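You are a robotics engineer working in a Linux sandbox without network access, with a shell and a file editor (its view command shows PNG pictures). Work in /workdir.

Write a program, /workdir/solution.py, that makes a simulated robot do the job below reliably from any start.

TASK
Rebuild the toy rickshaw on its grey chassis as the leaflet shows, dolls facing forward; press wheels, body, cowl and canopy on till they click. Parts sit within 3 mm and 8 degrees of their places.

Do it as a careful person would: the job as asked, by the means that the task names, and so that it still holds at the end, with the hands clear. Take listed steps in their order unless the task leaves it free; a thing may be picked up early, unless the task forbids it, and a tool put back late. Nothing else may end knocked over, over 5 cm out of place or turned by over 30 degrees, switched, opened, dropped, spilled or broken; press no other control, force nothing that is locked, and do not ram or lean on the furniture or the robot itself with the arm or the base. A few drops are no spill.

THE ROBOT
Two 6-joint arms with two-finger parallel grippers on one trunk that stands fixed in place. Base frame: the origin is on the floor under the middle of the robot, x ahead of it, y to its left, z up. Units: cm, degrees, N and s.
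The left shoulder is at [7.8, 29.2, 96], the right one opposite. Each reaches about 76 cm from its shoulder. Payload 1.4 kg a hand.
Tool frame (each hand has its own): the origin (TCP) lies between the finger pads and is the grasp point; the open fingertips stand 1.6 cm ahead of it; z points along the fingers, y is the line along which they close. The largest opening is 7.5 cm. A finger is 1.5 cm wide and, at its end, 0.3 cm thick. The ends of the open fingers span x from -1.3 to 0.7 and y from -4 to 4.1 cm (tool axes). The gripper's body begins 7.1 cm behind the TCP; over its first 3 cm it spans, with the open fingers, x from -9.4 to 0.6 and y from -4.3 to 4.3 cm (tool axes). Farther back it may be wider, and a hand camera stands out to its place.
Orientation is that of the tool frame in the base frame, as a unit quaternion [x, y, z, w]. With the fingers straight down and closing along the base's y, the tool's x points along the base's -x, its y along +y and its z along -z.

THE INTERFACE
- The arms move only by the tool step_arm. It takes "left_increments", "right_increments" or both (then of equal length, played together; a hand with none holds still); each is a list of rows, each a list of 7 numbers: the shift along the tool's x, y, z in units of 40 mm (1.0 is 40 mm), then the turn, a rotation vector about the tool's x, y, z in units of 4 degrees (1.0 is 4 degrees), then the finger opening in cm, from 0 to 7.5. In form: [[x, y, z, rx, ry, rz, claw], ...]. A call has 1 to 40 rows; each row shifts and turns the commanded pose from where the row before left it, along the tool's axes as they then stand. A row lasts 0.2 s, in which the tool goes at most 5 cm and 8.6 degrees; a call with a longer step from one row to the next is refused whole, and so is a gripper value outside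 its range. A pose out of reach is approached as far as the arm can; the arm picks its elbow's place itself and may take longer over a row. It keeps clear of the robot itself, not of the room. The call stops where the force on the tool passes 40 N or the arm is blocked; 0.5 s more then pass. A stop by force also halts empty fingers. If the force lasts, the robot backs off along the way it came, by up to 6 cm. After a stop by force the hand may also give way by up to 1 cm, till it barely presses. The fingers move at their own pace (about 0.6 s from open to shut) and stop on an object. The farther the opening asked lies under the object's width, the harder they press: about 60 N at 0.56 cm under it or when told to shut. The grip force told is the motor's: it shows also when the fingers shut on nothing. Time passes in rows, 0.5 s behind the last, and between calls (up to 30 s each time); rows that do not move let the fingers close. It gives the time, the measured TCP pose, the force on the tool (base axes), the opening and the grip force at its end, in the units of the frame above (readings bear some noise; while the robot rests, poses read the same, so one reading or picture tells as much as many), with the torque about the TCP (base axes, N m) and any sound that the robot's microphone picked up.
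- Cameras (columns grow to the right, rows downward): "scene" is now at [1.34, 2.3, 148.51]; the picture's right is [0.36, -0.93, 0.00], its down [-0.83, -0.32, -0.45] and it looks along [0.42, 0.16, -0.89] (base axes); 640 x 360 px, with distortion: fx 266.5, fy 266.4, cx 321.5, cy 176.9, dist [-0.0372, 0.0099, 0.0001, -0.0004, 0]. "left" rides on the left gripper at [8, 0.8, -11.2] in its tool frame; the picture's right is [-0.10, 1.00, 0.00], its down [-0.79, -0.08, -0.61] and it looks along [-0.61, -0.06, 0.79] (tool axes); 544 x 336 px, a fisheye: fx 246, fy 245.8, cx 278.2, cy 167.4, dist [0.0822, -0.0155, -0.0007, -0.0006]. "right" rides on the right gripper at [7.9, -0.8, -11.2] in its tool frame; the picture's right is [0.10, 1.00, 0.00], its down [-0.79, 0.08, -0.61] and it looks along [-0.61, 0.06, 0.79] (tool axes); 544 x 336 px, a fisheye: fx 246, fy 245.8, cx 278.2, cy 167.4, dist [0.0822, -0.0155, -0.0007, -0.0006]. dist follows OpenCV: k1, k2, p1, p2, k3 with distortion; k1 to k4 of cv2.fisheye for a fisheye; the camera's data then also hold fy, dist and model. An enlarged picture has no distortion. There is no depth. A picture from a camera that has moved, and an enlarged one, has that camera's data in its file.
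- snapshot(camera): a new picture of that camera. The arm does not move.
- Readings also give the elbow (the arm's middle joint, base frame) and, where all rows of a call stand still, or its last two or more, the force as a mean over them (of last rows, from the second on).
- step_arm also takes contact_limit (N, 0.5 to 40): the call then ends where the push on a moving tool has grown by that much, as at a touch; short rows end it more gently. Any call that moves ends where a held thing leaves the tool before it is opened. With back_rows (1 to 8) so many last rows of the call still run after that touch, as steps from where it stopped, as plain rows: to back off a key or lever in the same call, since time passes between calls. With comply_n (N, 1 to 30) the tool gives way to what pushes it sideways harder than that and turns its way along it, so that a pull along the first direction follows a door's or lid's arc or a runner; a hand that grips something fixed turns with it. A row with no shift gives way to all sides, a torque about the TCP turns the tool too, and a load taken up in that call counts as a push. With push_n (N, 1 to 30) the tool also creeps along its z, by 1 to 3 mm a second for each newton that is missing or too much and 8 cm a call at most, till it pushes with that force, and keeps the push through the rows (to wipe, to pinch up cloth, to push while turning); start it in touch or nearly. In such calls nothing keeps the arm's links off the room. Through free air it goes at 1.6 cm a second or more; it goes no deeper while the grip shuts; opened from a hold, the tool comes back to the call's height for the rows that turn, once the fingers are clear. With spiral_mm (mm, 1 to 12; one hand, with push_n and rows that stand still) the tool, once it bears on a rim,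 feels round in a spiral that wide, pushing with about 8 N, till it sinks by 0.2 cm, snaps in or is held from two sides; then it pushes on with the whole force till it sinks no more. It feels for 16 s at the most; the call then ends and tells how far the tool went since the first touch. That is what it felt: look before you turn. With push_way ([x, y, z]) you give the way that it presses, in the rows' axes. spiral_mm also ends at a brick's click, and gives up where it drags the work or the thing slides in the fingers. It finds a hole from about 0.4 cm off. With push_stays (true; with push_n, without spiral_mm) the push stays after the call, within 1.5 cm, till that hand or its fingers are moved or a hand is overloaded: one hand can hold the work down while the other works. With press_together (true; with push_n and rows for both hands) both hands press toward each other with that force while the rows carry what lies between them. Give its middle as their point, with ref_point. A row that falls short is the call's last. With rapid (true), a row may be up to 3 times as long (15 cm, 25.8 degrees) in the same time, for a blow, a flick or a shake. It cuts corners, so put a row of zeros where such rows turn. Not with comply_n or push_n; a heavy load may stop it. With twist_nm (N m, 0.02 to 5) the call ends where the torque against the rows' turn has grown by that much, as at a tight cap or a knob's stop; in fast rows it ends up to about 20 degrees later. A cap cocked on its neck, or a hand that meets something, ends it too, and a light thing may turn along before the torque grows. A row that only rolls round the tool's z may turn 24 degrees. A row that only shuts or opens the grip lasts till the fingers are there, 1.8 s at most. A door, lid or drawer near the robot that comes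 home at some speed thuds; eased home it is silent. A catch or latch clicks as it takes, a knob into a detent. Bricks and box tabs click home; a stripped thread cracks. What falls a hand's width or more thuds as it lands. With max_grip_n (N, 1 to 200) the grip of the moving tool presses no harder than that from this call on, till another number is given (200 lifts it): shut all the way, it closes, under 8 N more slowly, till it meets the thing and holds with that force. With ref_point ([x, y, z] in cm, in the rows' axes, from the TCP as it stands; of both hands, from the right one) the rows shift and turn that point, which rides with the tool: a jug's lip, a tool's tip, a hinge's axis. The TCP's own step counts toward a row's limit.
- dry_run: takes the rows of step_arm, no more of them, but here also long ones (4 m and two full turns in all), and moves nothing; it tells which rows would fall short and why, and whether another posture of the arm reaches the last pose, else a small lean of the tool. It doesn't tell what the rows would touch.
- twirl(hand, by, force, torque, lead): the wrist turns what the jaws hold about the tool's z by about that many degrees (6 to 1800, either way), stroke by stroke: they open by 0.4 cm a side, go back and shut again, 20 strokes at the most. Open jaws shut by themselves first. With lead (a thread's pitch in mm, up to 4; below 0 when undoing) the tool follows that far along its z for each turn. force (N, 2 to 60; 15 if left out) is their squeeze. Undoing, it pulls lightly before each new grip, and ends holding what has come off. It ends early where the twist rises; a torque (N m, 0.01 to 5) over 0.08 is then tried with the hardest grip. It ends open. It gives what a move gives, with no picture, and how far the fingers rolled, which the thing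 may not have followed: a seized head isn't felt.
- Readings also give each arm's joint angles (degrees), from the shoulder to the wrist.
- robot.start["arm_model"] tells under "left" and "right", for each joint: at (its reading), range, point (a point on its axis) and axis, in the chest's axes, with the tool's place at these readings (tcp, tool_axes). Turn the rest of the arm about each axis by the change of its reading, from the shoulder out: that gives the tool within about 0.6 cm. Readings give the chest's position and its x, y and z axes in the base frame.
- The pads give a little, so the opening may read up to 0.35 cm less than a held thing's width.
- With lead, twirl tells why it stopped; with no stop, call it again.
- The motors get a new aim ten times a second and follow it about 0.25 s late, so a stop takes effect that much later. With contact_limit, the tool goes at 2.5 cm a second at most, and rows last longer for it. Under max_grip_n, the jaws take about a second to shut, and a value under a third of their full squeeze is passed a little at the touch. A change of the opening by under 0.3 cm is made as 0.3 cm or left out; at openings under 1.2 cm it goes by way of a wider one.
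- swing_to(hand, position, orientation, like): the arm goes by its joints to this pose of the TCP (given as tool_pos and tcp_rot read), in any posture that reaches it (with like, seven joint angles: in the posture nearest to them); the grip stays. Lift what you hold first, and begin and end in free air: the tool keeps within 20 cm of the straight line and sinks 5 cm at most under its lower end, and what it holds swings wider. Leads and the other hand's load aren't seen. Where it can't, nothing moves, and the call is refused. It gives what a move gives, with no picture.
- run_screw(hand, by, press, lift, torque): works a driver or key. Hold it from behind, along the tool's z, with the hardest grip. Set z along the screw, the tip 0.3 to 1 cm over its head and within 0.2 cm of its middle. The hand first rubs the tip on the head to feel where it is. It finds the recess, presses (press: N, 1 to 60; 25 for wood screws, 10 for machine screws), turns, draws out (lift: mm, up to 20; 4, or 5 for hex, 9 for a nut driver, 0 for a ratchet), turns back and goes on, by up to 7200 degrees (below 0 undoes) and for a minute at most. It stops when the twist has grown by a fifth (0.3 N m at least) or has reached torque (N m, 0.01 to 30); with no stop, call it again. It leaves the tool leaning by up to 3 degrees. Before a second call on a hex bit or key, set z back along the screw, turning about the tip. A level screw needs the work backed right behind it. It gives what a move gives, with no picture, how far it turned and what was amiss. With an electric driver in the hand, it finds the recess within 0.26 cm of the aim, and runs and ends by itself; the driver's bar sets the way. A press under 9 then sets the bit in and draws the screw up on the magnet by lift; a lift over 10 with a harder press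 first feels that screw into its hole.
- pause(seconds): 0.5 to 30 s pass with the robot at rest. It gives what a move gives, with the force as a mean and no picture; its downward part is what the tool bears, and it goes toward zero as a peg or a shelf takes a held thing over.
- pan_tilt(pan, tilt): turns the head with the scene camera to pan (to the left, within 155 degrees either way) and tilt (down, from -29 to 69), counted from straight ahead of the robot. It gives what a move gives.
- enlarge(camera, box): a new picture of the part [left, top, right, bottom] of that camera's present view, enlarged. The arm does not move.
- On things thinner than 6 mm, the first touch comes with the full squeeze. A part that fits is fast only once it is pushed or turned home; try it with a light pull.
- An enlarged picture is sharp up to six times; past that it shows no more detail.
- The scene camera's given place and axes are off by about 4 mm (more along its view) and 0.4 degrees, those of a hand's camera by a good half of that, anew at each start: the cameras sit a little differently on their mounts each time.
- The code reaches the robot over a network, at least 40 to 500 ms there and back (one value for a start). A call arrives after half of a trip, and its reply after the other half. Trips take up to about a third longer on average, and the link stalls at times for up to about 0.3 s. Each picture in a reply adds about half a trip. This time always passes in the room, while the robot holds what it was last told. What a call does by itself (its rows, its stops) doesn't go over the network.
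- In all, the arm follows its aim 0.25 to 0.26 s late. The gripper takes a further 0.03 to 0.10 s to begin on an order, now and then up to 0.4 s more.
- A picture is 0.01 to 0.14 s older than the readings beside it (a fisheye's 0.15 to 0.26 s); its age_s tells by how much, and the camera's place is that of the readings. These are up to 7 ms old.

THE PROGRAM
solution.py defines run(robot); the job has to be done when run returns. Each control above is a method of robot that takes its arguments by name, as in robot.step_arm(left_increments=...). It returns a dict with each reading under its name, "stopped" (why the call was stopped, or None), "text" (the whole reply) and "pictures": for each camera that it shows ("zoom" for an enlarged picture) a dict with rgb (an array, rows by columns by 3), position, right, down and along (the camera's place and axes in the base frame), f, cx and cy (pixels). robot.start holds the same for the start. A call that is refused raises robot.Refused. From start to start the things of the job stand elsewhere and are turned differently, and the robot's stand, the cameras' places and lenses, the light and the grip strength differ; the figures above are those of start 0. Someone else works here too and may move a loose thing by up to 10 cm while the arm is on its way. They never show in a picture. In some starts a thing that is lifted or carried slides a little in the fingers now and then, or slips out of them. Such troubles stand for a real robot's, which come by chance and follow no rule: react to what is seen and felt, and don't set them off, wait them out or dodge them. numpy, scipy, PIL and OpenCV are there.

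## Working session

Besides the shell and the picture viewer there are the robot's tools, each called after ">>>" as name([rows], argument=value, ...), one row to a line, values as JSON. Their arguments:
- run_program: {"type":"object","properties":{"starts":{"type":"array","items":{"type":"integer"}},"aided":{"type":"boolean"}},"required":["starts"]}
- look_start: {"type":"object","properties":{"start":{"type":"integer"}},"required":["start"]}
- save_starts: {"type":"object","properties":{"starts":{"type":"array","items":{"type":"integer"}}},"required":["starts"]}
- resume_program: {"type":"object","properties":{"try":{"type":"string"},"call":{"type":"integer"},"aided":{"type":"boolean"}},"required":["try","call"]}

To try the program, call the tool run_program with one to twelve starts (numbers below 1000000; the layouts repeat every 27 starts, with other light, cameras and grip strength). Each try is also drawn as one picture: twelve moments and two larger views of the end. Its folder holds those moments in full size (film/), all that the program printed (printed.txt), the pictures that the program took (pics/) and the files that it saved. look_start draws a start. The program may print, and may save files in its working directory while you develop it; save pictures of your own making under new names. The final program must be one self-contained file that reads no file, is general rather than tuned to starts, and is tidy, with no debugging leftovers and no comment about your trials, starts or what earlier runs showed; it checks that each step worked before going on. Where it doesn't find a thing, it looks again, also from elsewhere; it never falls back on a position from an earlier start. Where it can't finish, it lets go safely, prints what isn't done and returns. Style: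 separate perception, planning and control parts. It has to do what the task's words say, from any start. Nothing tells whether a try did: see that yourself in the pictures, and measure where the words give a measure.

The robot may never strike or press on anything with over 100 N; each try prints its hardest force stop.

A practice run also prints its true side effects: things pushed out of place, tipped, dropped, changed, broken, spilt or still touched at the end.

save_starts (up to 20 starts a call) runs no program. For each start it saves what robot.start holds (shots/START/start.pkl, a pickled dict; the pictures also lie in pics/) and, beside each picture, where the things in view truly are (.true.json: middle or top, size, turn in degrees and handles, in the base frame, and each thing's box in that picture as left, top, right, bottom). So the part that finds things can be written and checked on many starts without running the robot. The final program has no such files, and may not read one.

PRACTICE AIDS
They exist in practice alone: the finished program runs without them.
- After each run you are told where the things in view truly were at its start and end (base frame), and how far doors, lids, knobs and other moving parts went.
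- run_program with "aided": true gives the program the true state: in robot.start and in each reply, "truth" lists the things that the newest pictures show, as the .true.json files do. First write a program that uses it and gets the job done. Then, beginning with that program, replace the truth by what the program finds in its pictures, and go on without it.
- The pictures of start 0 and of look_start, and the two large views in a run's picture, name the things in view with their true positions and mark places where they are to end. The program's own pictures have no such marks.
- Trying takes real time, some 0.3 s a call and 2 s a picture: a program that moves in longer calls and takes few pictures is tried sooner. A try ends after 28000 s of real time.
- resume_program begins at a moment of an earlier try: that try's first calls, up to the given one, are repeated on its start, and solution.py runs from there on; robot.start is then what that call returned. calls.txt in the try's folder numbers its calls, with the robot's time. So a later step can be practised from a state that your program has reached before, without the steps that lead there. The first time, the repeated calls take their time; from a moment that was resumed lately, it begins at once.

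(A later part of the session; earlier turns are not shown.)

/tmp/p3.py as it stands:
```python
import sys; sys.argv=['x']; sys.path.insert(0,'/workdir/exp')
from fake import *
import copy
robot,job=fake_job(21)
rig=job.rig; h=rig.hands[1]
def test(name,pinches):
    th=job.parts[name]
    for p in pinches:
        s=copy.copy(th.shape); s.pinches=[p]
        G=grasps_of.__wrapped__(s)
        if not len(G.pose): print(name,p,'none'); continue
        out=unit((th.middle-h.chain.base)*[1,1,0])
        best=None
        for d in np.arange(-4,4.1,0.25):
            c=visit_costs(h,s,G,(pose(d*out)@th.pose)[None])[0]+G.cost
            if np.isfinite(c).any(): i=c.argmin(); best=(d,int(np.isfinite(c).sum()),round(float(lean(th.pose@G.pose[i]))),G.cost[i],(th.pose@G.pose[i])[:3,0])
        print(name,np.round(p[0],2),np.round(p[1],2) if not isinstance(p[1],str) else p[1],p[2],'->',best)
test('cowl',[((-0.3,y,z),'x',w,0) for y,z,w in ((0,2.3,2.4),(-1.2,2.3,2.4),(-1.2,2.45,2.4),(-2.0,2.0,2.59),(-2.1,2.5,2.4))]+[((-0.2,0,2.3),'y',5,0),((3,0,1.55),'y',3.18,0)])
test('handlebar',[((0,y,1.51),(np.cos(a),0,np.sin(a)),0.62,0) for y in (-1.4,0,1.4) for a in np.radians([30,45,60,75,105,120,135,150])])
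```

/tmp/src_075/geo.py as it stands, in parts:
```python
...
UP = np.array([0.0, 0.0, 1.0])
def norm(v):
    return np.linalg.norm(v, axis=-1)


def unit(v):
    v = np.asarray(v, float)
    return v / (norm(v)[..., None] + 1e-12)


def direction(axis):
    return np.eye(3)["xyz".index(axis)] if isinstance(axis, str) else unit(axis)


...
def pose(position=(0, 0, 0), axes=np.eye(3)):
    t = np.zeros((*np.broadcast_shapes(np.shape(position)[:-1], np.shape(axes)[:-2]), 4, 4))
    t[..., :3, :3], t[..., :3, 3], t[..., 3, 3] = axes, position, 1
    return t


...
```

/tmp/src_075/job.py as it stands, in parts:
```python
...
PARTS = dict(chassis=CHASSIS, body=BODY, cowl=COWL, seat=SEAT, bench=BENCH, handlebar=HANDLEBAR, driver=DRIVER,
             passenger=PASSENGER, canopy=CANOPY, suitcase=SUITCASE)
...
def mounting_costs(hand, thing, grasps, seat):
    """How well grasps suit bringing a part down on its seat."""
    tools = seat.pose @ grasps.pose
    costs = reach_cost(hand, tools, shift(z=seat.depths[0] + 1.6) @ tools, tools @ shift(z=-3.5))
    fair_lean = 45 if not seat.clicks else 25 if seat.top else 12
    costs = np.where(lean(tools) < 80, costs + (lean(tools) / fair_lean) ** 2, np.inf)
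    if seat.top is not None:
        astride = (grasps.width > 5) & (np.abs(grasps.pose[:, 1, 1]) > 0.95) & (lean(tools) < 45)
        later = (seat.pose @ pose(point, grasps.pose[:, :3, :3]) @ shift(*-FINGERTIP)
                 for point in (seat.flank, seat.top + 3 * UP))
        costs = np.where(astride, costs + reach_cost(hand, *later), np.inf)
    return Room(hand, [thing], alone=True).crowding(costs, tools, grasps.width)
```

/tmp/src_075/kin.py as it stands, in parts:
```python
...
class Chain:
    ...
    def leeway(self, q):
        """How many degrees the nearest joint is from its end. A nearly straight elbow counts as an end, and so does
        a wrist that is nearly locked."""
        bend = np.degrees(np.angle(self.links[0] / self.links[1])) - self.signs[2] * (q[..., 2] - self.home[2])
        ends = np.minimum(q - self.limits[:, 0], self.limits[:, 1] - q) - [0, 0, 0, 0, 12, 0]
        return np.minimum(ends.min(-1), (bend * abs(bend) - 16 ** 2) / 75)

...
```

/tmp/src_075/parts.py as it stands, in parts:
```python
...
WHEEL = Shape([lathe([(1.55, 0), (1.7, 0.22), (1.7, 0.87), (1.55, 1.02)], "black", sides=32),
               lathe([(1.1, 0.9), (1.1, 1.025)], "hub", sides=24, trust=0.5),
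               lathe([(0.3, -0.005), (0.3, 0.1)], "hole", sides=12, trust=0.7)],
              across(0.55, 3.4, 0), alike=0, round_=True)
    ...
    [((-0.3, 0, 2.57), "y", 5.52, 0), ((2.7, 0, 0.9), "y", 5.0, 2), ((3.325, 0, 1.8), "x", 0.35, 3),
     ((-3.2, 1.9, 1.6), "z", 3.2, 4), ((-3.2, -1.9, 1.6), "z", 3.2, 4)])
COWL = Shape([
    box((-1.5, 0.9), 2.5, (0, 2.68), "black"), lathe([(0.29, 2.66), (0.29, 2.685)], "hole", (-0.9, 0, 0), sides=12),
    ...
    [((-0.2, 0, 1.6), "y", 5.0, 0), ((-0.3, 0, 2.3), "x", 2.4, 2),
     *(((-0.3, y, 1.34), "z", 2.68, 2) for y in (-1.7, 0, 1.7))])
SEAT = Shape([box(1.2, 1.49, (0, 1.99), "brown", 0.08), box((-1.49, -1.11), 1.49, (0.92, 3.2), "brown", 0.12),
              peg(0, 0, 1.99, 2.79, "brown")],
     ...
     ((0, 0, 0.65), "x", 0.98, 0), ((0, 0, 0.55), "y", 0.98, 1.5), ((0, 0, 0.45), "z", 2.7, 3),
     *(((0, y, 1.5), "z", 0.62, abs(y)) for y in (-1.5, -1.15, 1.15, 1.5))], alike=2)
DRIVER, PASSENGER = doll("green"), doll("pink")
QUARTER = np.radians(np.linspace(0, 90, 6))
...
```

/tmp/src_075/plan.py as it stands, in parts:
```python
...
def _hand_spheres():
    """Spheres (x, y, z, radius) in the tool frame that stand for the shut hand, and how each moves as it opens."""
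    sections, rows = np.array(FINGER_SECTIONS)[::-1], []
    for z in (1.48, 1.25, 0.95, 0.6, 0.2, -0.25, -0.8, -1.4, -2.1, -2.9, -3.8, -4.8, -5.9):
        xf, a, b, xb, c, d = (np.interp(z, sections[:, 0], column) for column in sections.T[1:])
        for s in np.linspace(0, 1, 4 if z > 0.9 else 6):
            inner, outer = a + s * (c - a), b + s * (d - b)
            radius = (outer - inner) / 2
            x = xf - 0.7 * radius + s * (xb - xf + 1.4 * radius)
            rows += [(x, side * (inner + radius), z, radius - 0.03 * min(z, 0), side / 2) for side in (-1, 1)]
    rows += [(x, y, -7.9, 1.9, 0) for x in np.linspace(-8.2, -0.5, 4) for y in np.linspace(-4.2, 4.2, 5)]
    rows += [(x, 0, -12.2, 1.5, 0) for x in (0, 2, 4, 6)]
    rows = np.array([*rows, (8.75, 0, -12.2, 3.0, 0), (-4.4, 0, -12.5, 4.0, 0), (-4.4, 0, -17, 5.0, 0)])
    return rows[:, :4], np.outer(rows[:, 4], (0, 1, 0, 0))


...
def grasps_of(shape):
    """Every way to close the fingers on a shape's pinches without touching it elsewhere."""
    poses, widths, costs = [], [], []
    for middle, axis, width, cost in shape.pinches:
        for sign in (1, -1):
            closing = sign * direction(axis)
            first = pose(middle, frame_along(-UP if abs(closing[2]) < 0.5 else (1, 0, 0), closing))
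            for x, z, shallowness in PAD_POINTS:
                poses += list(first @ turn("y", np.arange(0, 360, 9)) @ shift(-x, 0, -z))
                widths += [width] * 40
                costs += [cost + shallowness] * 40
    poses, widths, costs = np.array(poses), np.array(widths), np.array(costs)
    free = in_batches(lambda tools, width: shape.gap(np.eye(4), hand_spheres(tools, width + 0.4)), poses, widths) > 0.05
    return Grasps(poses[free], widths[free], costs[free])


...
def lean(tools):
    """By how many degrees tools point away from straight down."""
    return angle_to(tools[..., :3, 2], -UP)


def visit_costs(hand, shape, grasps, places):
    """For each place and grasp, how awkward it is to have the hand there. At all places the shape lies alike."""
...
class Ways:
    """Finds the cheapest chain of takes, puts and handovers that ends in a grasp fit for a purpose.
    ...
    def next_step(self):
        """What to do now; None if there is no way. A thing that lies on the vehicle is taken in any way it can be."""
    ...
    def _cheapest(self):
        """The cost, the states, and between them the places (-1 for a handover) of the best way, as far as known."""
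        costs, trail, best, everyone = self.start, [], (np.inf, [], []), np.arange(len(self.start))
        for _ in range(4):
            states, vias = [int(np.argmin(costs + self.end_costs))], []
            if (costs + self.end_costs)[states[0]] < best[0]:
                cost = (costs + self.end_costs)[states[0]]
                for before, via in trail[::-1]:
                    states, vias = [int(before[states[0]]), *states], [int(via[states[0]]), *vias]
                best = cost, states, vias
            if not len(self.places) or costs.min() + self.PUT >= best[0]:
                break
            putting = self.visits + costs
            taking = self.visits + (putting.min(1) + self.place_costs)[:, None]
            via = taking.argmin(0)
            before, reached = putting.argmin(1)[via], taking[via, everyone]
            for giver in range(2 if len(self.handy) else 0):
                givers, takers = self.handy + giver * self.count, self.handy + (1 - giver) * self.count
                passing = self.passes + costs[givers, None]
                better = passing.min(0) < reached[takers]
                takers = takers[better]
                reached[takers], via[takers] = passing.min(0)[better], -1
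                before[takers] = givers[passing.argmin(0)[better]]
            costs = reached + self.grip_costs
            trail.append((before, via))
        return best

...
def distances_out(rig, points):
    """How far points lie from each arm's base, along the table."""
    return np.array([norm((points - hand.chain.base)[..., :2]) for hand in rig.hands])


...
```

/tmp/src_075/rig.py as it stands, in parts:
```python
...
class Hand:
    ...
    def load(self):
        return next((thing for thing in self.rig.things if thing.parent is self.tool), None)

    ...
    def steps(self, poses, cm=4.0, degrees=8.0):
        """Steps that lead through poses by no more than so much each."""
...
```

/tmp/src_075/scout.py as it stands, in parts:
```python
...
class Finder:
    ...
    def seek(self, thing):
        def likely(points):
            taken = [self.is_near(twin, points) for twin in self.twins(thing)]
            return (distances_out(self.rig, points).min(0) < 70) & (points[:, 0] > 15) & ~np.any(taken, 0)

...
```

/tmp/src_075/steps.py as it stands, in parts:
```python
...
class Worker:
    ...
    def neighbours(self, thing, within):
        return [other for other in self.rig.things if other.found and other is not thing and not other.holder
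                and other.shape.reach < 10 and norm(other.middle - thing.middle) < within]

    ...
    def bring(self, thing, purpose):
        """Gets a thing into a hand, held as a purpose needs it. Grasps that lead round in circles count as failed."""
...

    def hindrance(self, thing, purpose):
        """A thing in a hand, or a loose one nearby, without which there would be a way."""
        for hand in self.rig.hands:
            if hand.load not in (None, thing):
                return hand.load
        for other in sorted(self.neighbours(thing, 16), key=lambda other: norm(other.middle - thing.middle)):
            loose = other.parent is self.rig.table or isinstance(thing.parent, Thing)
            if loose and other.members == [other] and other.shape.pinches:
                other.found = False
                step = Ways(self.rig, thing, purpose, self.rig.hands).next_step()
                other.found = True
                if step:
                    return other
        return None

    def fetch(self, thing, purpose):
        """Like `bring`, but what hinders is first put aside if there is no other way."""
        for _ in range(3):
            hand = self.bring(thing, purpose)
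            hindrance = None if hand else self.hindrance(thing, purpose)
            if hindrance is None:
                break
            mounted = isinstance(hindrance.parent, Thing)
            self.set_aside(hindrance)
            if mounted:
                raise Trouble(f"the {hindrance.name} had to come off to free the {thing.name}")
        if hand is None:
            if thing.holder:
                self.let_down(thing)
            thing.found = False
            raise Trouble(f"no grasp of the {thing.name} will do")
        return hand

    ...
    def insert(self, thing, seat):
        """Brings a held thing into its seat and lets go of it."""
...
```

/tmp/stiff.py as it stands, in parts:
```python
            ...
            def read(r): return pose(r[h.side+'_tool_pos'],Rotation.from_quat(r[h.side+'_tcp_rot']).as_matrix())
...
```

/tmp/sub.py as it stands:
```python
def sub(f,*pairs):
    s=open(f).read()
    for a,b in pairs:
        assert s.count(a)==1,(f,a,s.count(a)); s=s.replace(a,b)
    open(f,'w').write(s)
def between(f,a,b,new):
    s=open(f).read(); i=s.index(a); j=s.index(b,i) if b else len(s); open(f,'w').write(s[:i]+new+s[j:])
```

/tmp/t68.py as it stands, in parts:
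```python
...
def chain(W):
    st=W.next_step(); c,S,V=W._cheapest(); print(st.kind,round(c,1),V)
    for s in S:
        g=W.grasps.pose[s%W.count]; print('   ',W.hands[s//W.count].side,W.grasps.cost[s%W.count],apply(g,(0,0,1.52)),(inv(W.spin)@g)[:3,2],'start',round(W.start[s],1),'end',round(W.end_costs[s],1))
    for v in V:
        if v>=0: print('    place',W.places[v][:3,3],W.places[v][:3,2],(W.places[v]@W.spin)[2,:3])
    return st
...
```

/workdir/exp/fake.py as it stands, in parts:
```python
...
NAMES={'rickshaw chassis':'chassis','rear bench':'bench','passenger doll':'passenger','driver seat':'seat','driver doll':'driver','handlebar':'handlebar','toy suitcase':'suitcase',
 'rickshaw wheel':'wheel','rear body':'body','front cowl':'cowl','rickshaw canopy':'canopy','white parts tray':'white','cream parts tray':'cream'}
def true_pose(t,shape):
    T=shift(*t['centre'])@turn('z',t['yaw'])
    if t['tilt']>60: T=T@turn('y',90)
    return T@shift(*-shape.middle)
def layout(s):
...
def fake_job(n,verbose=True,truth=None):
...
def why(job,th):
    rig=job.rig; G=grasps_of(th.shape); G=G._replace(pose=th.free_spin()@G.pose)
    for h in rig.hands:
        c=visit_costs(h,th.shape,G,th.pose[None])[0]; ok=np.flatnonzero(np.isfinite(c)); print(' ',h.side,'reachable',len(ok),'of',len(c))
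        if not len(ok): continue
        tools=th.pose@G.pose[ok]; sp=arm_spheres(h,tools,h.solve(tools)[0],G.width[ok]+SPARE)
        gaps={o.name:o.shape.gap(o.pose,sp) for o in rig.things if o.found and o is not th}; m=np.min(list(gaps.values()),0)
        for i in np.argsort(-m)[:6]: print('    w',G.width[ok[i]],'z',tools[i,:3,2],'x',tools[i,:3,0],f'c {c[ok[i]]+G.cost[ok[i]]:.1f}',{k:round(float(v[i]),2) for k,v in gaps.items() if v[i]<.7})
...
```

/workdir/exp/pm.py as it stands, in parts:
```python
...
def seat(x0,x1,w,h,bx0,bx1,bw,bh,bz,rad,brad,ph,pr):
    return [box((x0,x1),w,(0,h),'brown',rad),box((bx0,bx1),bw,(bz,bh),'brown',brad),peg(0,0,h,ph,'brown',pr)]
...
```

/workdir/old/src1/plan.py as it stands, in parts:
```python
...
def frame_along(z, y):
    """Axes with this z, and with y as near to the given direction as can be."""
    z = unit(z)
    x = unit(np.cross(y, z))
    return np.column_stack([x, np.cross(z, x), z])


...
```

View /tmp/a.png

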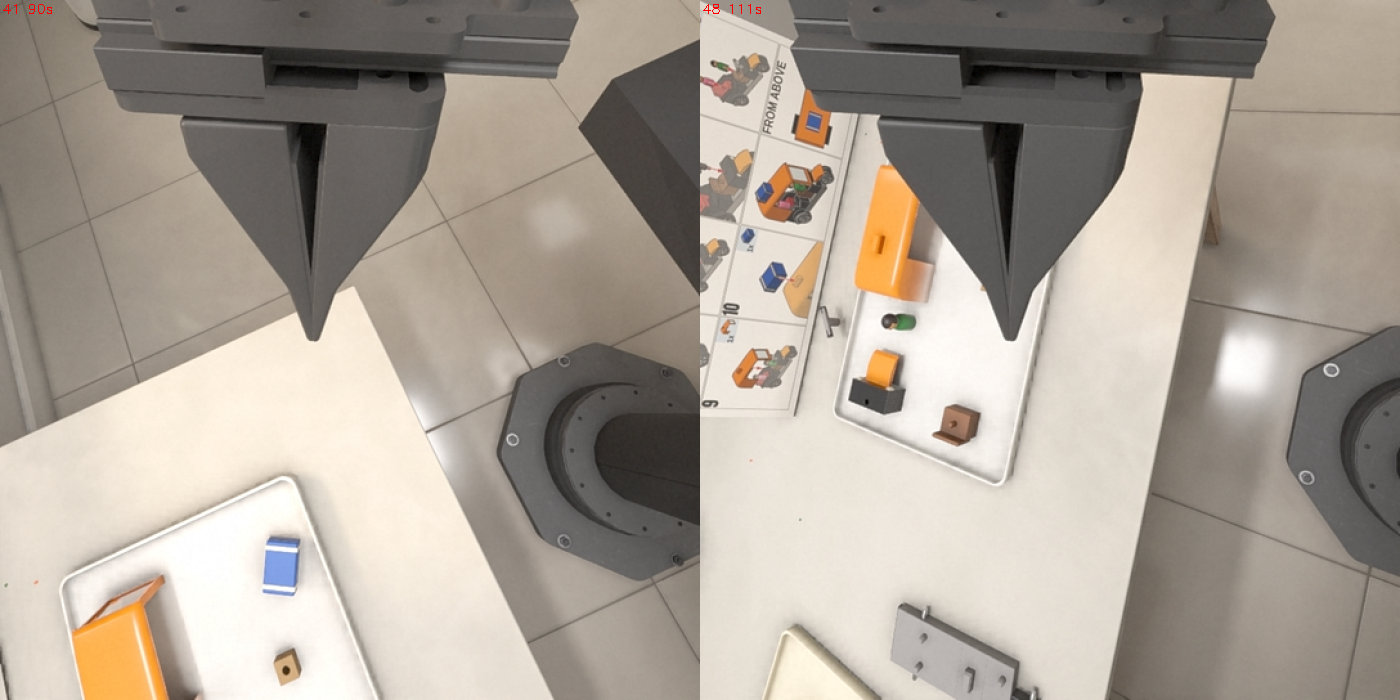

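```bash
cd /workdir && cat > /tmp/e.py <<'EOF'
exec(open('/tmp/sub.py').read())
sub('src/plan.py',("""            first = pose(middle, frame_along(-UP if abs(closing[2]) < 0.5 else (1, 0, 0), closing))
""","""            along = -UP if abs(closing[2]) < 0.99 else direction("x")
            first = pose(middle, frame_along(along - closing * (along @ closing), closing))
"""))
EOF
python /tmp/e.py; cat /tmp/sub.py; time python /tmp/p3.py 2>&1 | cut -c1-200 | grep -v -i none
```

```text
def sub(f,*pairs):
    s=open(f).read()
    for a,b in pairs:
        assert s.count(a)==1,(f,a,s.count(a)); s=s.replace(a,b)
    open(f,'w').write(s)
def between(f,a,b,new):
    s=open(f).read(); i=s.index(a); j=s.index(b,i) if b else len(s); open(f,'w').write(s[:i]+new+s[j:])
cowl [-0.3  0.   2.3] x 2.4 -> (np.float64(-0.25), 2, 54, np.float64(2.0), array([-0.59, -0.  , -0.81]))
cowl [-0.3 -1.2  2.3] x 2.4 -> (np.float64(0.75), 2, 54, np.float64(2.0), array([-0.59, -0.  , -0.81]))
cowl [-0.3  -1.2   2.45] x 2.4 -> (np.float64(0.75), 2, 54, np.float64(2.0), array([-0.59, -0.  , -0.81]))
cowl [-0.3 -2.   2. ] x 2.59 -> (np.float64(1.5), 1, 54, np.float64(5.0), array([-0.59, -0.  , -0.81]))
cowl [-0.3 -2.1  2.5] x 2.4 -> (np.float64(-1.5), 1, 45, np.float64(5.0), array([-0.71, -0.  , -0.71]))
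handlebar [ 0.   -1.4   1.51] [-0.5   0.    0.87] 0.62 -> (np.float64(0.75), 6, 64, np.float64(2.0), array([-0.19,  0.96, -0.23]))
handlebar [ 0.   -1.4   1.51] [-0.71  0.    0.71] 0.62 -> (np.float64(-2.25), 1, 55, np.float64(5.0), array([-0.12,  0.9 , -0.42]))
handlebar [0.   1.4  1.51] [-0.5   0.    0.87] 0.62 -> (np.float64(0.0), 5, 66, np.float64(2.0), array([-0.05,  0.95, -0.29]))
handlebar [0.   1.4  1.51] [-0.71  0.    0.71] 0.62 -> (np.float64(-3.0), 3, 55, np.float64(2.0), array([-0.12,  0.9 , -0.42]))
real	0m5.674s
user	0m9.285s
sys	0m0.116s
```

```bash
cd /workdir && cat > /tmp/p4.py <<'EOF'
import sys; sys.argv=['x']; sys.path.insert(0,'/workdir/exp')
from fake import *
robot,job=fake_job(21)
rig=job.rig
S={**PARTS,'wheel':WHEEL}
res={}
for n in range(27):
    try: L=layout(n)
    except Exception as e: print(n,'ERR',e); continue
    for t in L:
        name=NAMES.get(t['name'])
        if name not in S: continue
        s=S[name]; P=true_pose(t,s); G=grasps_of(s); D=distances_out(rig,np.array(t['centre']))
        if D.min()<55: continue
        best=-9
        for h in rig.hands:
            out=unit((P[:3,3]-h.chain.base)*[1,1,0]); ds=np.arange(-8,8.1,1)
            c=visit_costs(h,s,G,pose(np.outer(ds,out))@P)
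            ok=np.isfinite(c).any(1)
            if ok.any(): best=max(best,ds[ok].max())
        res.setdefault(name,[]).append((best,n,round(D.min())))
for k,v in res.items(): print(k,*[f'{n}:{d}({b:+.0f})' for b,n,d in sorted(v)[:9]])
EOF
time OMP_NUM_THREADS=1 python /tmp/p4.py 2>&1 | cut -c1-200
```

```text
passenger 1:57(+8) 3:57(+8) 5:57(+8) 15:56(+8) 20:56(+8) 21:62(+8)
handlebar 21:74(-5) 3:61(+4) 20:61(+5) 1:61(+7) 2:58(+8)
driver 3:67(+3) 21:65(+5) 2:55(+8) 15:58(+8)
body 21:67(+0) 3:61(+7) 20:61(+7) 2:57(+8) 5:56(+8) 15:58(+8)
bench 21:64(+5) 3:58(+8) 5:56(+8) 15:56(+8) 20:58(+8)
cowl 21:68(-1) 3:60(+8) 5:60(+8) 8:56(+8) 15:58(+8) 20:59(+8)
seat 21:60(+8)
wheel 21:59(+7) 21:56(+8)
canopy 21:63(+6) 26:55(+8)
real	0m23.442s
user	0m21.915s
sys	0m1.495s
```

```bash
cd /workdir && cat > /tmp/e.py <<'EOF'
exec(open('/tmp/sub.py').read())
sub('src/parts.py',
("""     *(((-0.3, y, 1.34), "z", 2.68, 2) for y in (-1.7, 0, 1.7))])
""","""     *(((-0.3, y, 1.34), "z", 2.68, 2) for y in (-1.7, 0, 1.7)),
     *(((-0.3, y, 2.3), "x", 2.4, 6) for y in (-1.2, 1.2)), *(((-0.2, y, 2), "x", 2.59, 6) for y in (-2, 2))])
"""),
("""     *(((0, y, 1.5), "z", 0.62, abs(y)) for y in (-1.5, -1.15, 1.15, 1.5))], alike=2)
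""","""     *(((0, y, 1.5), "z", 0.62, abs(y)) for y in (-1.5, -1.15, 1.15, 1.5)),
     *(((0, y, 1.51), (x, 0, 1), 0.62, 15) for y in (-1.35, 1.35) for x in (-0.62, -0.47, 0.47, 0.62))], alike=2)
"""),
("""     ((-3.2, 1.9, 1.6), "z", 3.2, 4), ((-3.2, -1.9, 1.6), "z", 3.2, 4)])
""","""     *(((-3.2, y, 1.6), "z", 3.2, 4) for y in (-1.9, 1.9)), *(((3.325, y, 2.1), "x", 0.35, 7) for y in (-1.1, 1.1))])
"""))
sub('src/kin.py',("(bend * abs(bend) - 16 ** 2) / 75","(bend * abs(bend) - 10 ** 2) / 83"))
EOF
python /tmp/e.py; sed -i 's/for n in range(27):/for n in (21,):/; s/ds=np.arange(-8,8.1,1)/ds=np.arange(-2,8.1,.25)/; s/{b:+.0f}/{b:+.2f}/' /tmp/p4.py; OMP_NUM_THREADS=1 python /tmp/p4.py 2>&1 | cut -c1-200; time OMP_NUM_THREADS=1 python exp/fake.py v 21 2>&1 | cut -c1-220 | tail -22
```

```text
bench 21:64(+5.75)
passenger 21:62(+8.00)
seat 21:60(+8.00)
driver 21:65(+5.50)
handlebar 21:74(+1.75)
wheel 21:56(+8.00) 21:59(+8.00)
body 21:67(+4.50)
cowl 21:68(+1.75)
canopy 21:63(+6.25)
   take chassis left w 5.0 at [7.21 0.   0.65] z [-0.16  0.   -0.99] x [ 0.99  0.   -0.16] 
   put chassis left w 5.0 at [ 7.21 -0.    0.65] z [-0.16 -0.   -0.99] x [ 0.99 -0.   -0.16] [45.68 -4.49 74.  ]
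   take chassis right w 5.0 at [6.19 0.   0.89] z [ 0.31  0.   -0.95] x [-0.95  0.   -0.31] 
   take wheel left w 3.4 at [-0.23 -0.13  0.77] z [ 0.  0. -1.] x [0.87 0.5  0.  ] 
   take wheel left w 3.4 at [-0.09  0.16  0.84] z [-0.15  0.27 -0.95] x [ 0.48 -0.82 -0.31] 
   put chassis right w 5.0 at [6.19 0.   0.89] z [ 0.31  0.   -0.95] x [-0.95  0.   -0.31] [45.67 -1.53 75.23]
   take chassis right w 5.0 at [11.57  0.    0.64] z [ 0.59  0.   -0.81] x [-0.81  0.   -0.59] 
   take wheel left w 3.4 at [0.   0.14 0.87] z [ 0.    0.45 -0.89] x [ 0.   -0.89 -0.45] 
   take wheel left w 3.4 at [0.   0.09 0.89] z [ 0.    0.59 -0.81] x [ 0.   -0.81 -0.59] 
   put chassis right w 5.0 at [11.57 -0.    0.64] z [ 0.59  0.   -0.81] x [-0.81 -0.   -0.59] [45.6  -2.95 75.  ]
   take chassis left w 5.0 at [7.2 0.  0.2] z [-0.31  0.   -0.95] x [ 0.95  0.   -0.31] 
   put chassis left w 5.0 at [7.2 0.  0.2] z [-0.31  0.   -0.95] x [ 0.95  0.   -0.31] [61.59 16.76 75.  ]
   take body left w 0.35 at [ 3.33 -0.04  1.84] z [ 0.    0.71 -0.71] x [ 0.   -0.71 -0.71] 
21 [54. 14.] -160 mem 228 cpu 58 sim 245 calls 140 pics 51 tL:chassis pL:chassis tR:chassis tL:wheel tL:wheel pR:chassis tR:chassis tL:wheel tL:wheel pR:chassis tL:chassis pL:chassis tL:body TROUBLE no grasp of the cowl 
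real	0m59.227s
user	0m57.893s
sys	0m1.309s
```

```bash
cd /workdir && cat > /tmp/p2.py <<'EOF'
import sys; sys.argv=['x']; sys.path.insert(0,'/workdir/exp')
from fake import *
robot,job=fake_job(21)
for n in 'cowl','handlebar','driver','canopy':
    print(n); why(job,job.parts[n])
EOF
OMP_NUM_THREADS=1 python /tmp/p2.py | cut -c1-220
```

```text
cowl
  left reachable 5 of 2232
    w 2.59 z [ 0.81  0.   -0.59] x [-0.59 -0.   -0.81] c 13.4 {'white': -0.32}
    w 2.4 z [ 0.81  0.   -0.59] x [-0.59 -0.   -0.81] c 14.2 {'white': -0.56}
    w 2.4 z [ 0.81  0.   -0.59] x [-0.59 -0.   -0.81] c 11.4 {'white': -0.66}
    w 2.4 z [ 0.81  0.   -0.59] x [-0.59 -0.   -0.81] c 12.5 {'white': -0.84}
    w 2.4 z [ 0.81  0.   -0.59] x [-0.59 -0.   -0.81] c 9.8 {'white': -0.89}
  right reachable 5 of 2232
    w 2.59 z [ 0.81  0.   -0.59] x [-0.59 -0.   -0.81] c 13.2 {'white': -0.32}
    w 2.4 z [ 0.81  0.   -0.59] x [-0.59 -0.   -0.81] c 14.2 {'white': -0.56}
    w 2.4 z [ 0.81  0.   -0.59] x [-0.59 -0.   -0.81] c 11.3 {'white': -0.66}
    w 2.4 z [ 0.81  0.   -0.59] x [-0.59 -0.   -0.81] c 12.4 {'white': -0.84}
    w 2.4 z [ 0.81  0.   -0.59] x [-0.59 -0.   -0.81] c 9.6 {'white': -0.89}
handlebar
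  left reachable 0 of 4712
  right reachable 70 of 4712
    w 0.62 z [ 0.7   0.49 -0.53] x [ 0.57 -0.82  0.  ] c 24.3 {'cowl': 0.6, 'driver': -1.5, 'canopy': -1.4, 'white': 0.12}
    w 0.62 z [ 0.7   0.49 -0.53] x [ 0.57 -0.82  0.  ] c 21.5 {'cowl': 0.52, 'driver': -1.52, 'canopy': -1.32, 'white': 0.09}
    w 0.62 z [ 0.74  0.52 -0.43] x [ 0.57 -0.82  0.  ] c 23.2 {'cowl': 0.11, 'driver': -1.55, 'canopy': -1.45, 'white': 0.02}
    w 0.62 z [ 0.74  0.52 -0.43] x [ 0.57 -0.82  0.  ] c 20.3 {'cowl': 0.04, 'driver': -1.58, 'canopy': -1.37, 'white': 0.04}
    w 0.62 z [ 0.9  -0.23 -0.37] x [ 0.09  0.92 -0.37] c 26.3 {'cowl': -1.0, 'driver': -1.27, 'canopy': -1.62, 'white': 0.12}
    w 0.62 z [ 0.6   0.61 -0.52] x [ 0.68 -0.73 -0.08] c 22.6 {'driver': -1.52, 'canopy': -1.69, 'white': 0.16}
driver
  left reachable 0 of 8360
  right reachable 44 of 8360
    w 1.66 z [ 0.7   0.09 -0.71] x [-0.7  -0.09 -0.71] c 15.4 {'canopy': 0.35}
    w 1.66 z [ 0.7   0.09 -0.71] x [-0.7  -0.09 -0.71] c 18.4 {'canopy': 0.34}
    w 1.66 z [ 0.7   0.09 -0.71] x [-0.7  -0.09 -0.71] c 15.8 {'canopy': 0.29}
    w 1.66 z [ 0.7   0.09 -0.71] x [-0.7  -0.09 -0.71] c 14.4 {'canopy': 0.24}
    w 1.66 z [ 0.8   0.1  -0.59] x [-0.58 -0.07 -0.81] c 18.8 {'canopy': 0.27, 'white': 0.23}
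    w 1.66 z [ 0.7   0.09 -0.71] x [-0.7  -0.09 -0.71] c 13.7 {'canopy': 0.16}
canopy
  left reachable 0 of 1740
  right reachable 2 of 1740
    w 1.8 z [ 0.81  0.   -0.59] x [-0.59 -0.   -0.81] c 9.3 {}
    w 1.8 z [ 0.71  0.   -0.71] x [-0.71 -0.   -0.71] c 8.8 {}
```

```bash
cd /workdir && ls runs/075_start22 runs/075_start22/film | head -40; ls runs/008_start0 2>/dev/null | head -30; cat exp/pc.py
```

```text
runs/075_start22:
calls.txt
film
film.png
pics
printed.txt
solution.py

runs/075_start22/film:
00_0s.png
01_38s.png
02_85s.png
03_155s.png
04_229s.png
05_321s.png
06_443s.png
07_608s.png
08_793s.png
09_977s.png
10_1143s.png
11_1288s.png
calls.txt
film.png
log.txt
printed.txt
solution.py
start.pkl
v_grip0.pkl
v_grip0.png
v_grip1.pkl
v_grip1.png
v_grip2.pkl
v_grip2.png
v_grip3.pkl
v_grip3.png
v_grip4.pkl
v_grip4.png
v_gripf.pkl
v_gripf.png
v_left00.pkl
v_left00.png
v_left01.pkl
v_left01.png
v_left02.pkl
v_left02.png
v_left03.pkl
v_left03.png
v_left04.pkl
v_left04.png
v_left05.pkl
v_left05.png
"""pc.py RUN_START cols width call... (a-b[/step] = all pictures in a range) -> /tmp/a.png ; works for runs without harness"""
import sys,glob,cv2,numpy as np
run='/workdir/runs/'+sys.argv[1].replace('_','_start'); cols,w=int(sys.argv[2]),int(sys.argv[3])
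L=[l.split() for l in open(run+'/calls.txt')]; calls=[(int(l[0]),l[1]) for l in L if l[3] in('enlarge','snapshot')]
fs=sorted((f for f in glob.glob(f'{run}/pics/*.png') if '/000_' not in f),key=lambda f:int(f.split('/')[-1].split('_')[0]))
F={c:(f,t) for (c,t),f in zip(calls[::-1],fs[::-1])}; want=[]
for a in sys.argv[4:]:
    if '-' in a:
        r,_,st=a.partition('/'); lo,hi=map(int,r.split('-')); want+=sorted(c for c in F if lo<=c<=hi)[::int(st or 1)]
    else: want.append(int(a))
ims=[]
for c in want:
    im=cv2.imread(F[c][0]); im=(255*(im/255.)**.75).astype(np.uint8)[::-1,::-1]; k=w/max(im.shape[:2]); im=cv2.resize(im,None,fx=k,fy=k,interpolation=cv2.INTER_AREA); im=np.pad(im,((0,w-im.shape[0]),(0,w-im.shape[1]),(0,0)))
    cv2.putText(im,f'{c} {float(F[c][1]):.0f}s',(2,13),0,.45,(0,0,255),1); ims.append(im)
ims+=[ims[0]*0]*(-len(ims)%cols); cv2.imwrite('/tmp/a.png',np.vstack([np.hstack(ims[i:i+cols]) for i in range(0,len(ims),cols)])); print(len(want),len(F),len(fs))
```

```bash
cd /workdir && cat > /tmp/p5.py <<'EOF'
import cv2,numpy as np
ims=[cv2.imread(f'runs/008_start0/v_grip{k}.png') for k in '01234f']
ims=[cv2.resize((255*(i/255.)**.6).astype(np.uint8),(560,int(560*i.shape[0]/i.shape[1]))) for i in ims]
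h=max(i.shape[0] for i in ims); ims=[np.pad(i,((0,h-i.shape[0]),(0,0),(0,0))) for i in ims]
cv2.imwrite('/tmp/a.png',np.vstack([np.hstack(ims[:3]),np.hstack(ims[3:])]))
import pickle
d=pickle.load(open('runs/008_start0/v_grip0.pkl','rb')); print(d.keys())
EOF
python /tmp/p5.py
```

```text
dict_keys(['position', 'right', 'down', 'along', 'f', 'cx', 'cy', 'age_s', 'rgb', 'tag', 'read', 'truth'])
```

View /tmp/a.png

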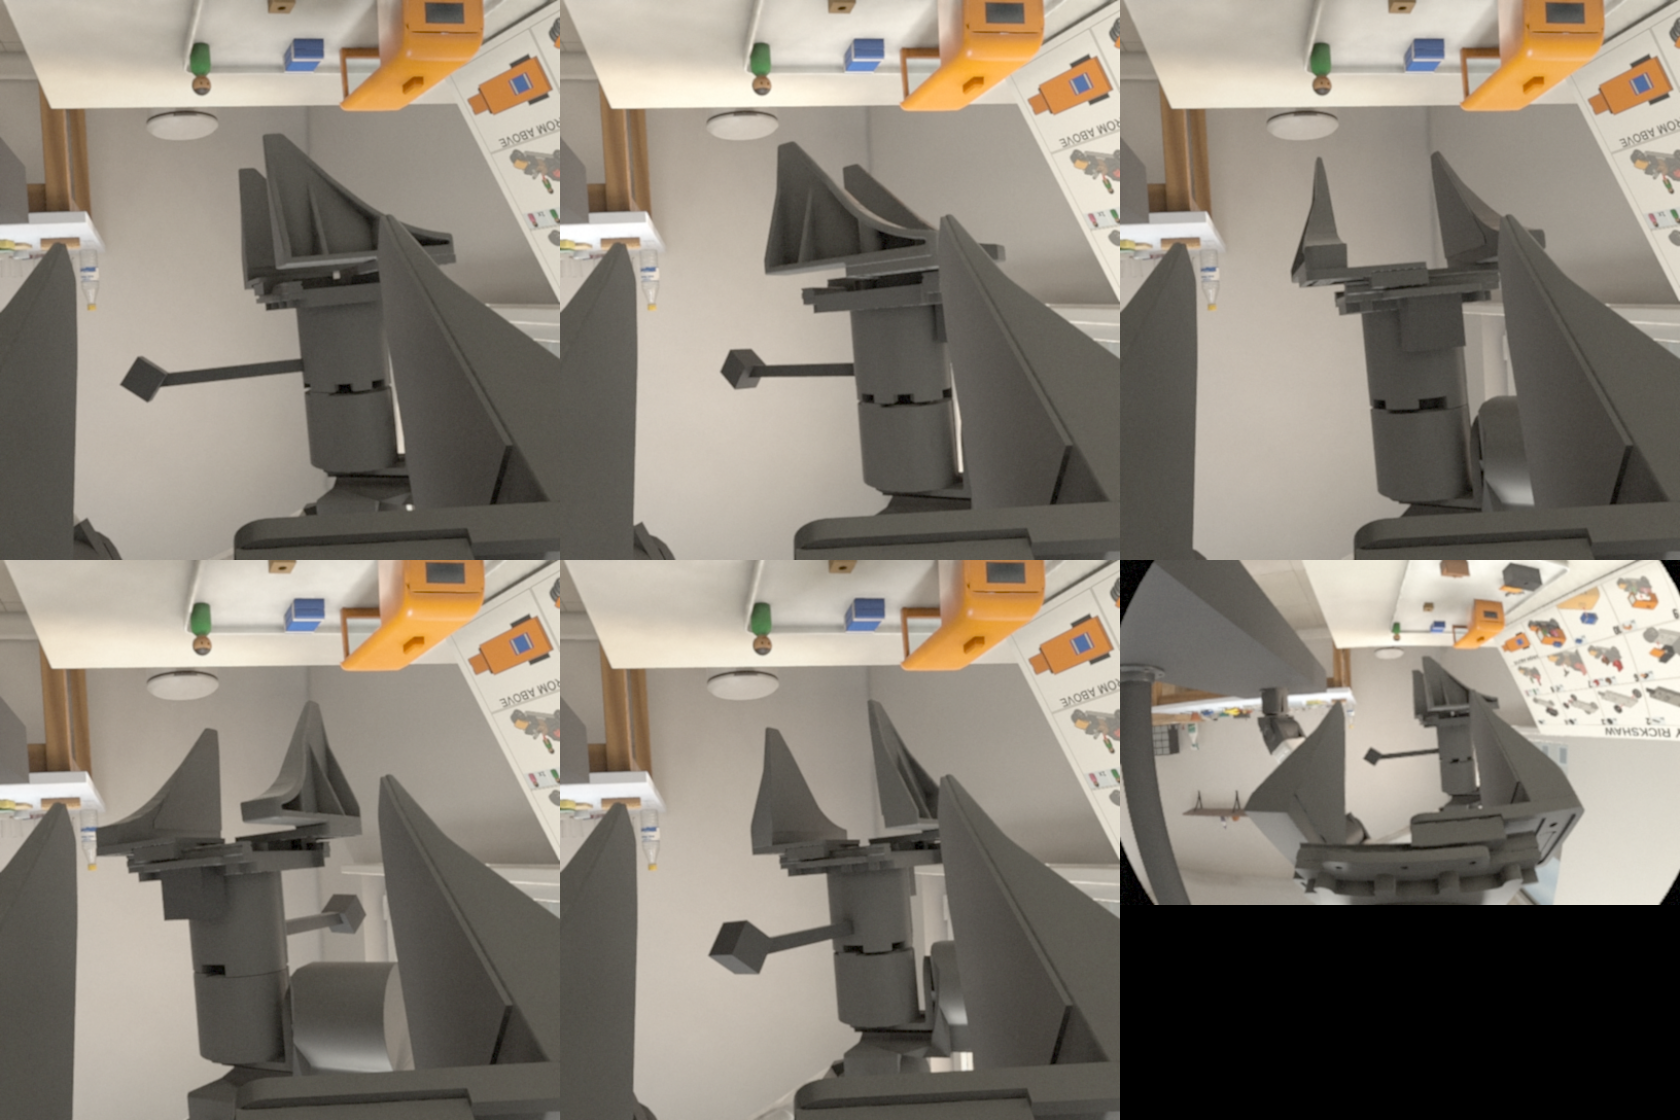

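```bash
cd /workdir && cat > /tmp/e.py <<'EOF'
exec(open('/tmp/sub.py').read())
sub('src/plan.py',("(8.75, 0, -12.2, 3.0, 0)","(8.1, 0, -12.7, 3.0, 0)"))
between('src/steps.py','    def hindrance(','    def fetch(','''    def hindrance(self, thing, purpose):
        """A thing in a hand, or one of the loose ones nearby without which there would be a way."""
        for hand in self.rig.hands:
            if hand.load not in (None, thing):
                return hand.load
        loose = [other for other in self.neighbours(thing, 16) if other.members == [other] and other.shape.pinches
                 and (other.parent is self.rig.table or isinstance(thing.parent, Thing))]
        loose.sort(key=lambda other: norm(other.middle - thing.middle))
        for others in [[other] for other in loose] + [loose[:count + 1] for count in range(1, len(loose))]:
            for other in others:
                other.found = False
            step = Ways(self.rig, thing, purpose, self.rig.hands).next_step()
            for other in others:
                other.found = True
            if step:
                return others[-1]
        return None

''')
sub('src/steps.py',("""        for _ in range(3):
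            hand = self.bring(thing, purpose)""","""        for _ in range(4):
            hand = self.bring(thing, purpose)"""))
EOF
python /tmp/e.py; OMP_NUM_THREADS=1 python /tmp/p2.py | cut -c1-220 | head -14;  time OMP_NUM_THREADS=1 python exp/fake.py v 21 2>&1 | cut -c1-420 | tail -n +13
```

```text
cowl
  left reachable 7 of 2232
    w 2.59 z [ 0.81  0.   -0.59] x [-0.59 -0.   -0.81] c 13.4 {'white': 0.31}
    w 2.59 z [ 0.81  0.   -0.59] x [-0.59 -0.   -0.81] c 10.5 {'white': 0.21}
    w 2.4 z [ 0.81  0.   -0.59] x [-0.59 -0.   -0.81] c 14.2 {'white': 0.2}
    w 2.4 z [ 0.81  0.   -0.59] x [-0.59 -0.   -0.81] c 11.4 {'white': 0.11}
    w 2.59 z [ 0.81  0.   -0.59] x [-0.59 -0.   -0.81] c 10.8 {'white': 0.1}
    w 2.4 z [ 0.81  0.   -0.59] x [-0.59 -0.   -0.81] c 12.5 {'white': -0.02}
  right reachable 7 of 2232
    w 2.59 z [ 0.81  0.   -0.59] x [-0.59 -0.   -0.81] c 13.2 {'white': 0.31}
    w 2.59 z [ 0.81  0.   -0.59] x [-0.59 -0.   -0.81] c 10.3 {'white': 0.21}
    w 2.4 z [ 0.81  0.   -0.59] x [-0.59 -0.   -0.81] c 14.2 {'white': 0.2}
    w 2.4 z [ 0.81  0.   -0.59] x [-0.59 -0.   -0.81] c 11.3 {'white': 0.11}
    w 2.59 z [ 0.81  0.   -0.59] x [-0.59 -0.   -0.81] c 10.6 {'white': 0.1}
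   take body left w 0.35 at [ 3.33 -0.04  1.84] z [ 0.    0.71 -0.71] x [ 0.   -0.71 -0.71] 
   take cowl left w 2.4 at [-0.3  -1.22  2.65] z [ 0.    0.81 -0.59] x [ 0.   -0.59 -0.81] 
   put cowl left w 2.4 at [-0.3  -1.22  2.65] z [ 0.    0.81 -0.59] x [-0.   -0.59 -0.81] [49.26 22.46 74.  ]
   take cowl left w 5.0 at [-0.14  0.    1.21] z [-0.16  0.   -0.99] x [ 0.99  0.   -0.16] 
   take seat left w 2.69 at [-0.15 -0.03  1.54] z [ 0.    0.59 -0.81] x [ 0.   -0.81 -0.59] 
   put seat left w 2.69 at [-0.15 -0.03  1.54] z [-0.    0.59 -0.81] x [-0.   -0.81 -0.59] [48.86 22.   74.  ]
   take seat left w 2.98 at [-0.09  0.    1.45] z [-0.16  0.   -0.99] x [ 0.99  0.   -0.16] 
   take bench left w 0.71 at [-1.48  0.04  3.55] z [ 0.    0.71 -0.71] x [ 0.   -0.71 -0.71] 
   take canopy right w 1.8 at [-1.75 -0.06  6.42] z [ 0.    0.71 -0.71] x [ 0.   -0.71 -0.71] 
   put canopy right w 1.8 at [-1.75 -0.06  6.42] z [ 0.    0.71 -0.71] x [ 0.   -0.71 -0.71] [46.   -0.01 74.  ]
   take driver right w 1.78 at [0.   0.04 1.24] z [ 0.   -0.71 -0.71] x [ 0.    0.71 -0.71] 
   put driver right w 1.78 at [-0.    0.04  1.24] z [-0.   -0.71 -0.71] x [-0.    0.71 -0.71] [ 46. -14.  74.]
   take handlebar right w 0.62 at [ 0.04 -1.35  1.54] z [-0.85  0.   -0.53] x [0. 1. 0.] 
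   take driver left w 1.78 at [-0.09  0.    1.54] z [-0.59  0.   -0.81] x [ 0.81 -0.   -0.59] 
   take passenger left w 1.78 at [ 0.   -0.03  1.24] z [ 0.    0.59 -0.81] x [ 0.   -0.81 -0.59] 
   put passenger left w 1.78 at [ 0.   -0.03  1.24] z [-0.    0.59 -0.81] x [ 0.   -0.81 -0.59] [49. 22. 74.]
   take passenger left w 1.78 at [ 0.19 -0.    1.35] z [-0.45  0.   -0.89] x [ 0.89 -0.   -0.45] 
   take canopy left w 5.65 at [-3.45  0.    3.17] z [ 0.  0. -1.] x [-1.  0.  0.] 
   put canopy left w 5.65 at [-3.45 -0.    3.17] z [ 0.  0. -1.] x [-1.  0. -0.] [47.   25.01 74.  ]
   take canopy left w 5.65 at [-3.35  0.    3.15] z [-0.45  0.   -0.89] x [ 0.89  0.   -0.45] 
   take suitcase right w 2.6 at [-0.19  0.    1.14] z [-0.31  0.   -0.95] x [ 0.95  0.   -0.31] 
   put suitcase right w 2.6 at [-0.19 -0.    1.14] z [-0.31 -0.   -0.95] x [ 0.95 -0.   -0.31] [46.  0. 74.]
   take suitcase left w 2.6 at [-0.14  0.    1.17] z [-0.45  0.   -0.89] x [ 0.89  0.   -0.45] 
The rickshaw is built.
21 [54. 14.] -160 mem 310 cpu 120 sim 646 calls 379 pics 142 tL:chassis pL:chassis tR:chassis tL:wheel tL:wheel pR:chassis tR:chassis tL:wheel tL:wheel pR:chassis tL:chassis pL:chassis tL:body tL:cowl pL:cowl tL:cowl tL:seat pL:seat tL:seat tL:bench tR:canopy pR:canopy tR:driver pR:driver tR:handlebar tL:driver tL:passenger pL:passenger tL:passenger tL:canopy pL:canopy tL:canopy tR:suitcase pR:suitcase tL:suitcase 
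real	2m1.149s
user	1m56.388s
sys	0m4.527s
```

```bash
cd /workdir && cat > /tmp/e.py <<'EOF'
exec(open('/tmp/sub.py').read())
sub('src/job.py',("""costs + (lean(tools) / fair_lean) ** 2, np.inf)
    if seat.top""","""costs + (lean(tools) / fair_lean) ** 2 + 20 * tools[:, 2, 1] ** 2, np.inf)
    if seat.top"""))
sub('src/scout.py',("min(0) < 70)","min(0) < 79)"))
EOF
python /tmp/e.py; grep -n "LOOK\|lost\|trace\|FOUND\|COMPARE\|BRINK\|CHECKPOINT" runs/073_start21/log.txt | cut -c1-170 | head -90; sed -n 200,240p exp/harness.py; cat /tmp/stub.py
```

```text
1:CHECKPOINT look_around call 0 clock 0.0 cpu 1
5:  LOOK 4 left [47. 29. 75.] cpu 1
6:    trace leaflet 0.05 0.04 0.04 0.03
7:    trace tray 0.34 0.16 0.10 0.08
8:    FOUND 4 tray [64.41 44.58 75.01] z [ 0.02 -0.02  1.  ]
10:    FOUND 5 chassis [52.74 21.   74.42] z [ 0.01 -0.01  1.  ]
18:    FOUND 12 bench [69.04 42.49 75.83] z [ 0.   -0.01  1.  ]
20:    FOUND 13 wheel [58.71 40.65 75.04] z [-0.04 -0.02  1.  ]
22:    FOUND 14 wheel [59.9  54.58 74.84] z [-0.03 -0.03  1.  ]
24:    FOUND 15 wheel [59.06 47.44 74.72] z [-0.03 -0.03  1.  ]
26:    FOUND 16 wheel [57.69 33.4  74.8 ] z [-0.03  0.    1.  ]
28:    FOUND 17 passenger [68.02 34.07 75.64] z [0.04 0.02 1.  ]
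35:   lost body cowl seat handlebar driver canopy suitcase leaflet tray block level 74.0
37:  LOOK 25 left [74. 53. 75.] cpu 29
38:    trace leaflet 0.00 0.00 0.00 0.00
39:    trace tray 0.24 0.07 0.06 0.00
47:    FOUND 32 body [69.88 52.7  75.43] z [0. 0. 1.]
55:   lost cowl seat handlebar driver canopy suitcase leaflet tray block level 73.78
57:  LOOK 41 right [ 47.   -29.    74.78] cpu 49
58:    trace leaflet 0.07 0.04 0.03 0.03
59:    trace tray 0.15 0.14 0.12 0.07
62:    FOUND 43 suitcase [ 56.06 -20.5   75.86] z [-0.01 -0.    1.  ]
66:    trace tray 0.15 0.12 0.11 0.09
67:   lost cowl seat handlebar driver canopy leaflet tray block level 73.93
69:  LOOK 48 right [50.   -3.   74.93] cpu 63
70:    trace leaflet 0.44 0.12 0.11 0.10
71:    FOUND 48 leaflet [ 90.22 -15.03  86.56] z [ 0.02 -0.    1.  ]
72:    trace tray 0.18 0.10 0.10 0.08
74:    FOUND 49 canopy [ 68.23 -17.27  77.18] z [ 0.01 -0.03  1.  ]
76:    FOUND 50 cowl [68.53 -1.85 75.31] z [-0.   -0.02  1.  ]
78:    FOUND 51 seat [58.1  -0.46 75.85] z [ 0.01 -0.01  1.  ]
80:    FOUND 52 driver [67.32 -8.39 76.01] z [ 0.   -0.02  1.  ]
87:    trace tray 0.19 0.10 0.09 0.03
88:   lost handlebar tray block level 73.92
90:  LOOK 60 left [73.   54.   74.92] cpu 91
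91:    trace leaflet 0.00 0.00 0.00 0.00
92:    trace tray 0.21 0.15 0.14 0.14
97:    FOUND 65 wheel [58.43 41.37 74.98] z [ 0.09  0.02 -1.  ]
105:    trace tray 0.20 0.17 0.13 0.00
106:   lost handlebar tray block level 73.87
108:  LOOK 74 left [73.   54.   74.87] cpu 114
109:    trace leaflet 0.01 0.00 0.00 0.00
110:    trace tray 0.30 0.14 0.12 0.09
127:   lost handlebar tray block level 73.78
129:  LOOK 92 left [39.   45.   74.78] cpu 135
130:    trace leaflet 0.08 0.06 0.05 0.05
131:    trace tray 0.22 0.14 0.11 0.03
134:    FOUND 95 wheel [58.53 40.61 74.61] z [-0.04  0.01  1.  ]
141:    trace tray 0.22 0.14 0.09 0.03
142:   lost handlebar tray block level 73.59
144:  LOOK 103 right [ 40.   -47.    74.59] cpu 153
145:    trace leaflet 0.11 0.11 0.10 0.10
146:    trace tray 0.02 0.02 0.00 0.00
152:    trace tray 0.05 0.02 0.02 0.00
153:   lost handlebar tray block level 73.58
155:  LOOK 110 left [73.   54.   74.58] cpu 166
156:    trace leaflet 0.00 0.00 0.00 0.00
157:    trace tray 0.28 0.09 0.08 0.06
174:   lost handlebar tray block level 73.59
176:  LOOK 128 left [73.   54.   74.59] cpu 188
177:    trace leaflet 0.00 0.00 0.00 0.00
178:    trace tray 0.22 0.17 0.14 0.13
191:    trace tray 0.21 0.18 0.15 0.14
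192:   lost handlebar tray block level 73.58
193:  COMPARE 140 map [-0.1 -0.   0.4] -0.4 cowl [ 0.4 -0.6 -0.2] y-1 t1; driver [ 0.2 -0.5 -0.2] y2 t1; canopy [ 0.1 -0.5 -0.2] y-0 t1; suitcase [-0.1 -0.5 -0.2] y-1 t1;
195:  LOOK 142 left [56.77 17.93 73.58] cpu 208
196:    trace leaflet 0.02 0.02 0.00 0.00
197:    trace tray 0.10 0.10 0.08 0.08
205:    trace tray 0.12 0.10 0.09 0.09
206:   lost handlebar tray block level 73.53
210:  LOOK 153 right [56.8  18.09 73.53] cpu 232
211:    trace leaflet 0.07 0.06 0.03 0.02
212:    trace tray 0.08 0.00 0.00 0.00
226:    trace tray 0.07 0.04 0.01 0.01
227:   lost handlebar tray block level 73.46
228:  BRINKS 40.5/0.0 40.6/-1.5
230:  LOOK 169 left [64.   38.   74.46] cpu 255
231:    trace leaflet 0.02 0.01 0.01 0.01
232:    trace tray 0.35 0.22 0.20 0.16
244:   lost handlebar tray block level 73.47
246:  LOOK 182 left [61.   58.   74.47] cpu 275
247:    trace leaflet 0.06 0.05 0.04 0.03
248:    trace tray 0.28 0.15 0.14 0.05
257:   lost handlebar tray block level 73.48
259:  LOOK 192 left [70.   54.   74.48] cpu 291
260:    trace leaflet 0.05 0.04 0.04 0.00
261:    trace tray 0.21 0.07 0.03 0.01
276:    trace tray 0.25 0.08 0.07 0.04
277:   lost handlebar tray block level 73.5
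279:  LOOK 208 right [ 50.  -12.   74.5] cpu 313
        raise Trouble('not found')
    Scout.survey,Scout.find=survey,find
def main(robot,aided=False,state=None,cap=900,upto=0):
    NOW['cap']=cap
    if upto: NOW.update(upto=upto,raws=raws(os.path.dirname(state))); NOW['from']=os.path.dirname(state)
    import cv2; cv2.setNumThreads(1)
    instrument()
    if aided: cheat()
    if state: job=restore(robot,state)
    else: job=NOW['job']=Job(Counting(robot)); job.merged=[]
    try: job.run()
    except Enough: say('PRINT',N(),'ENOUGH')
    except Exception: say(traceback.format_exc()); raise
    say('END',N(),job.rig.reply['clock'],round(time.process_time()))
def raws(run):
    out={}
    with open(run+'/raw.pkl','rb') as f:
        while True:
            try: n,k,a,r=pickle.load(f); out[n]=(k,a,r)
            except EOFError: return out
import sys; sys.path.insert(0,'/workdir/exp')
import harness
def run(robot):
    harness.main(robot, cap=1400)
```

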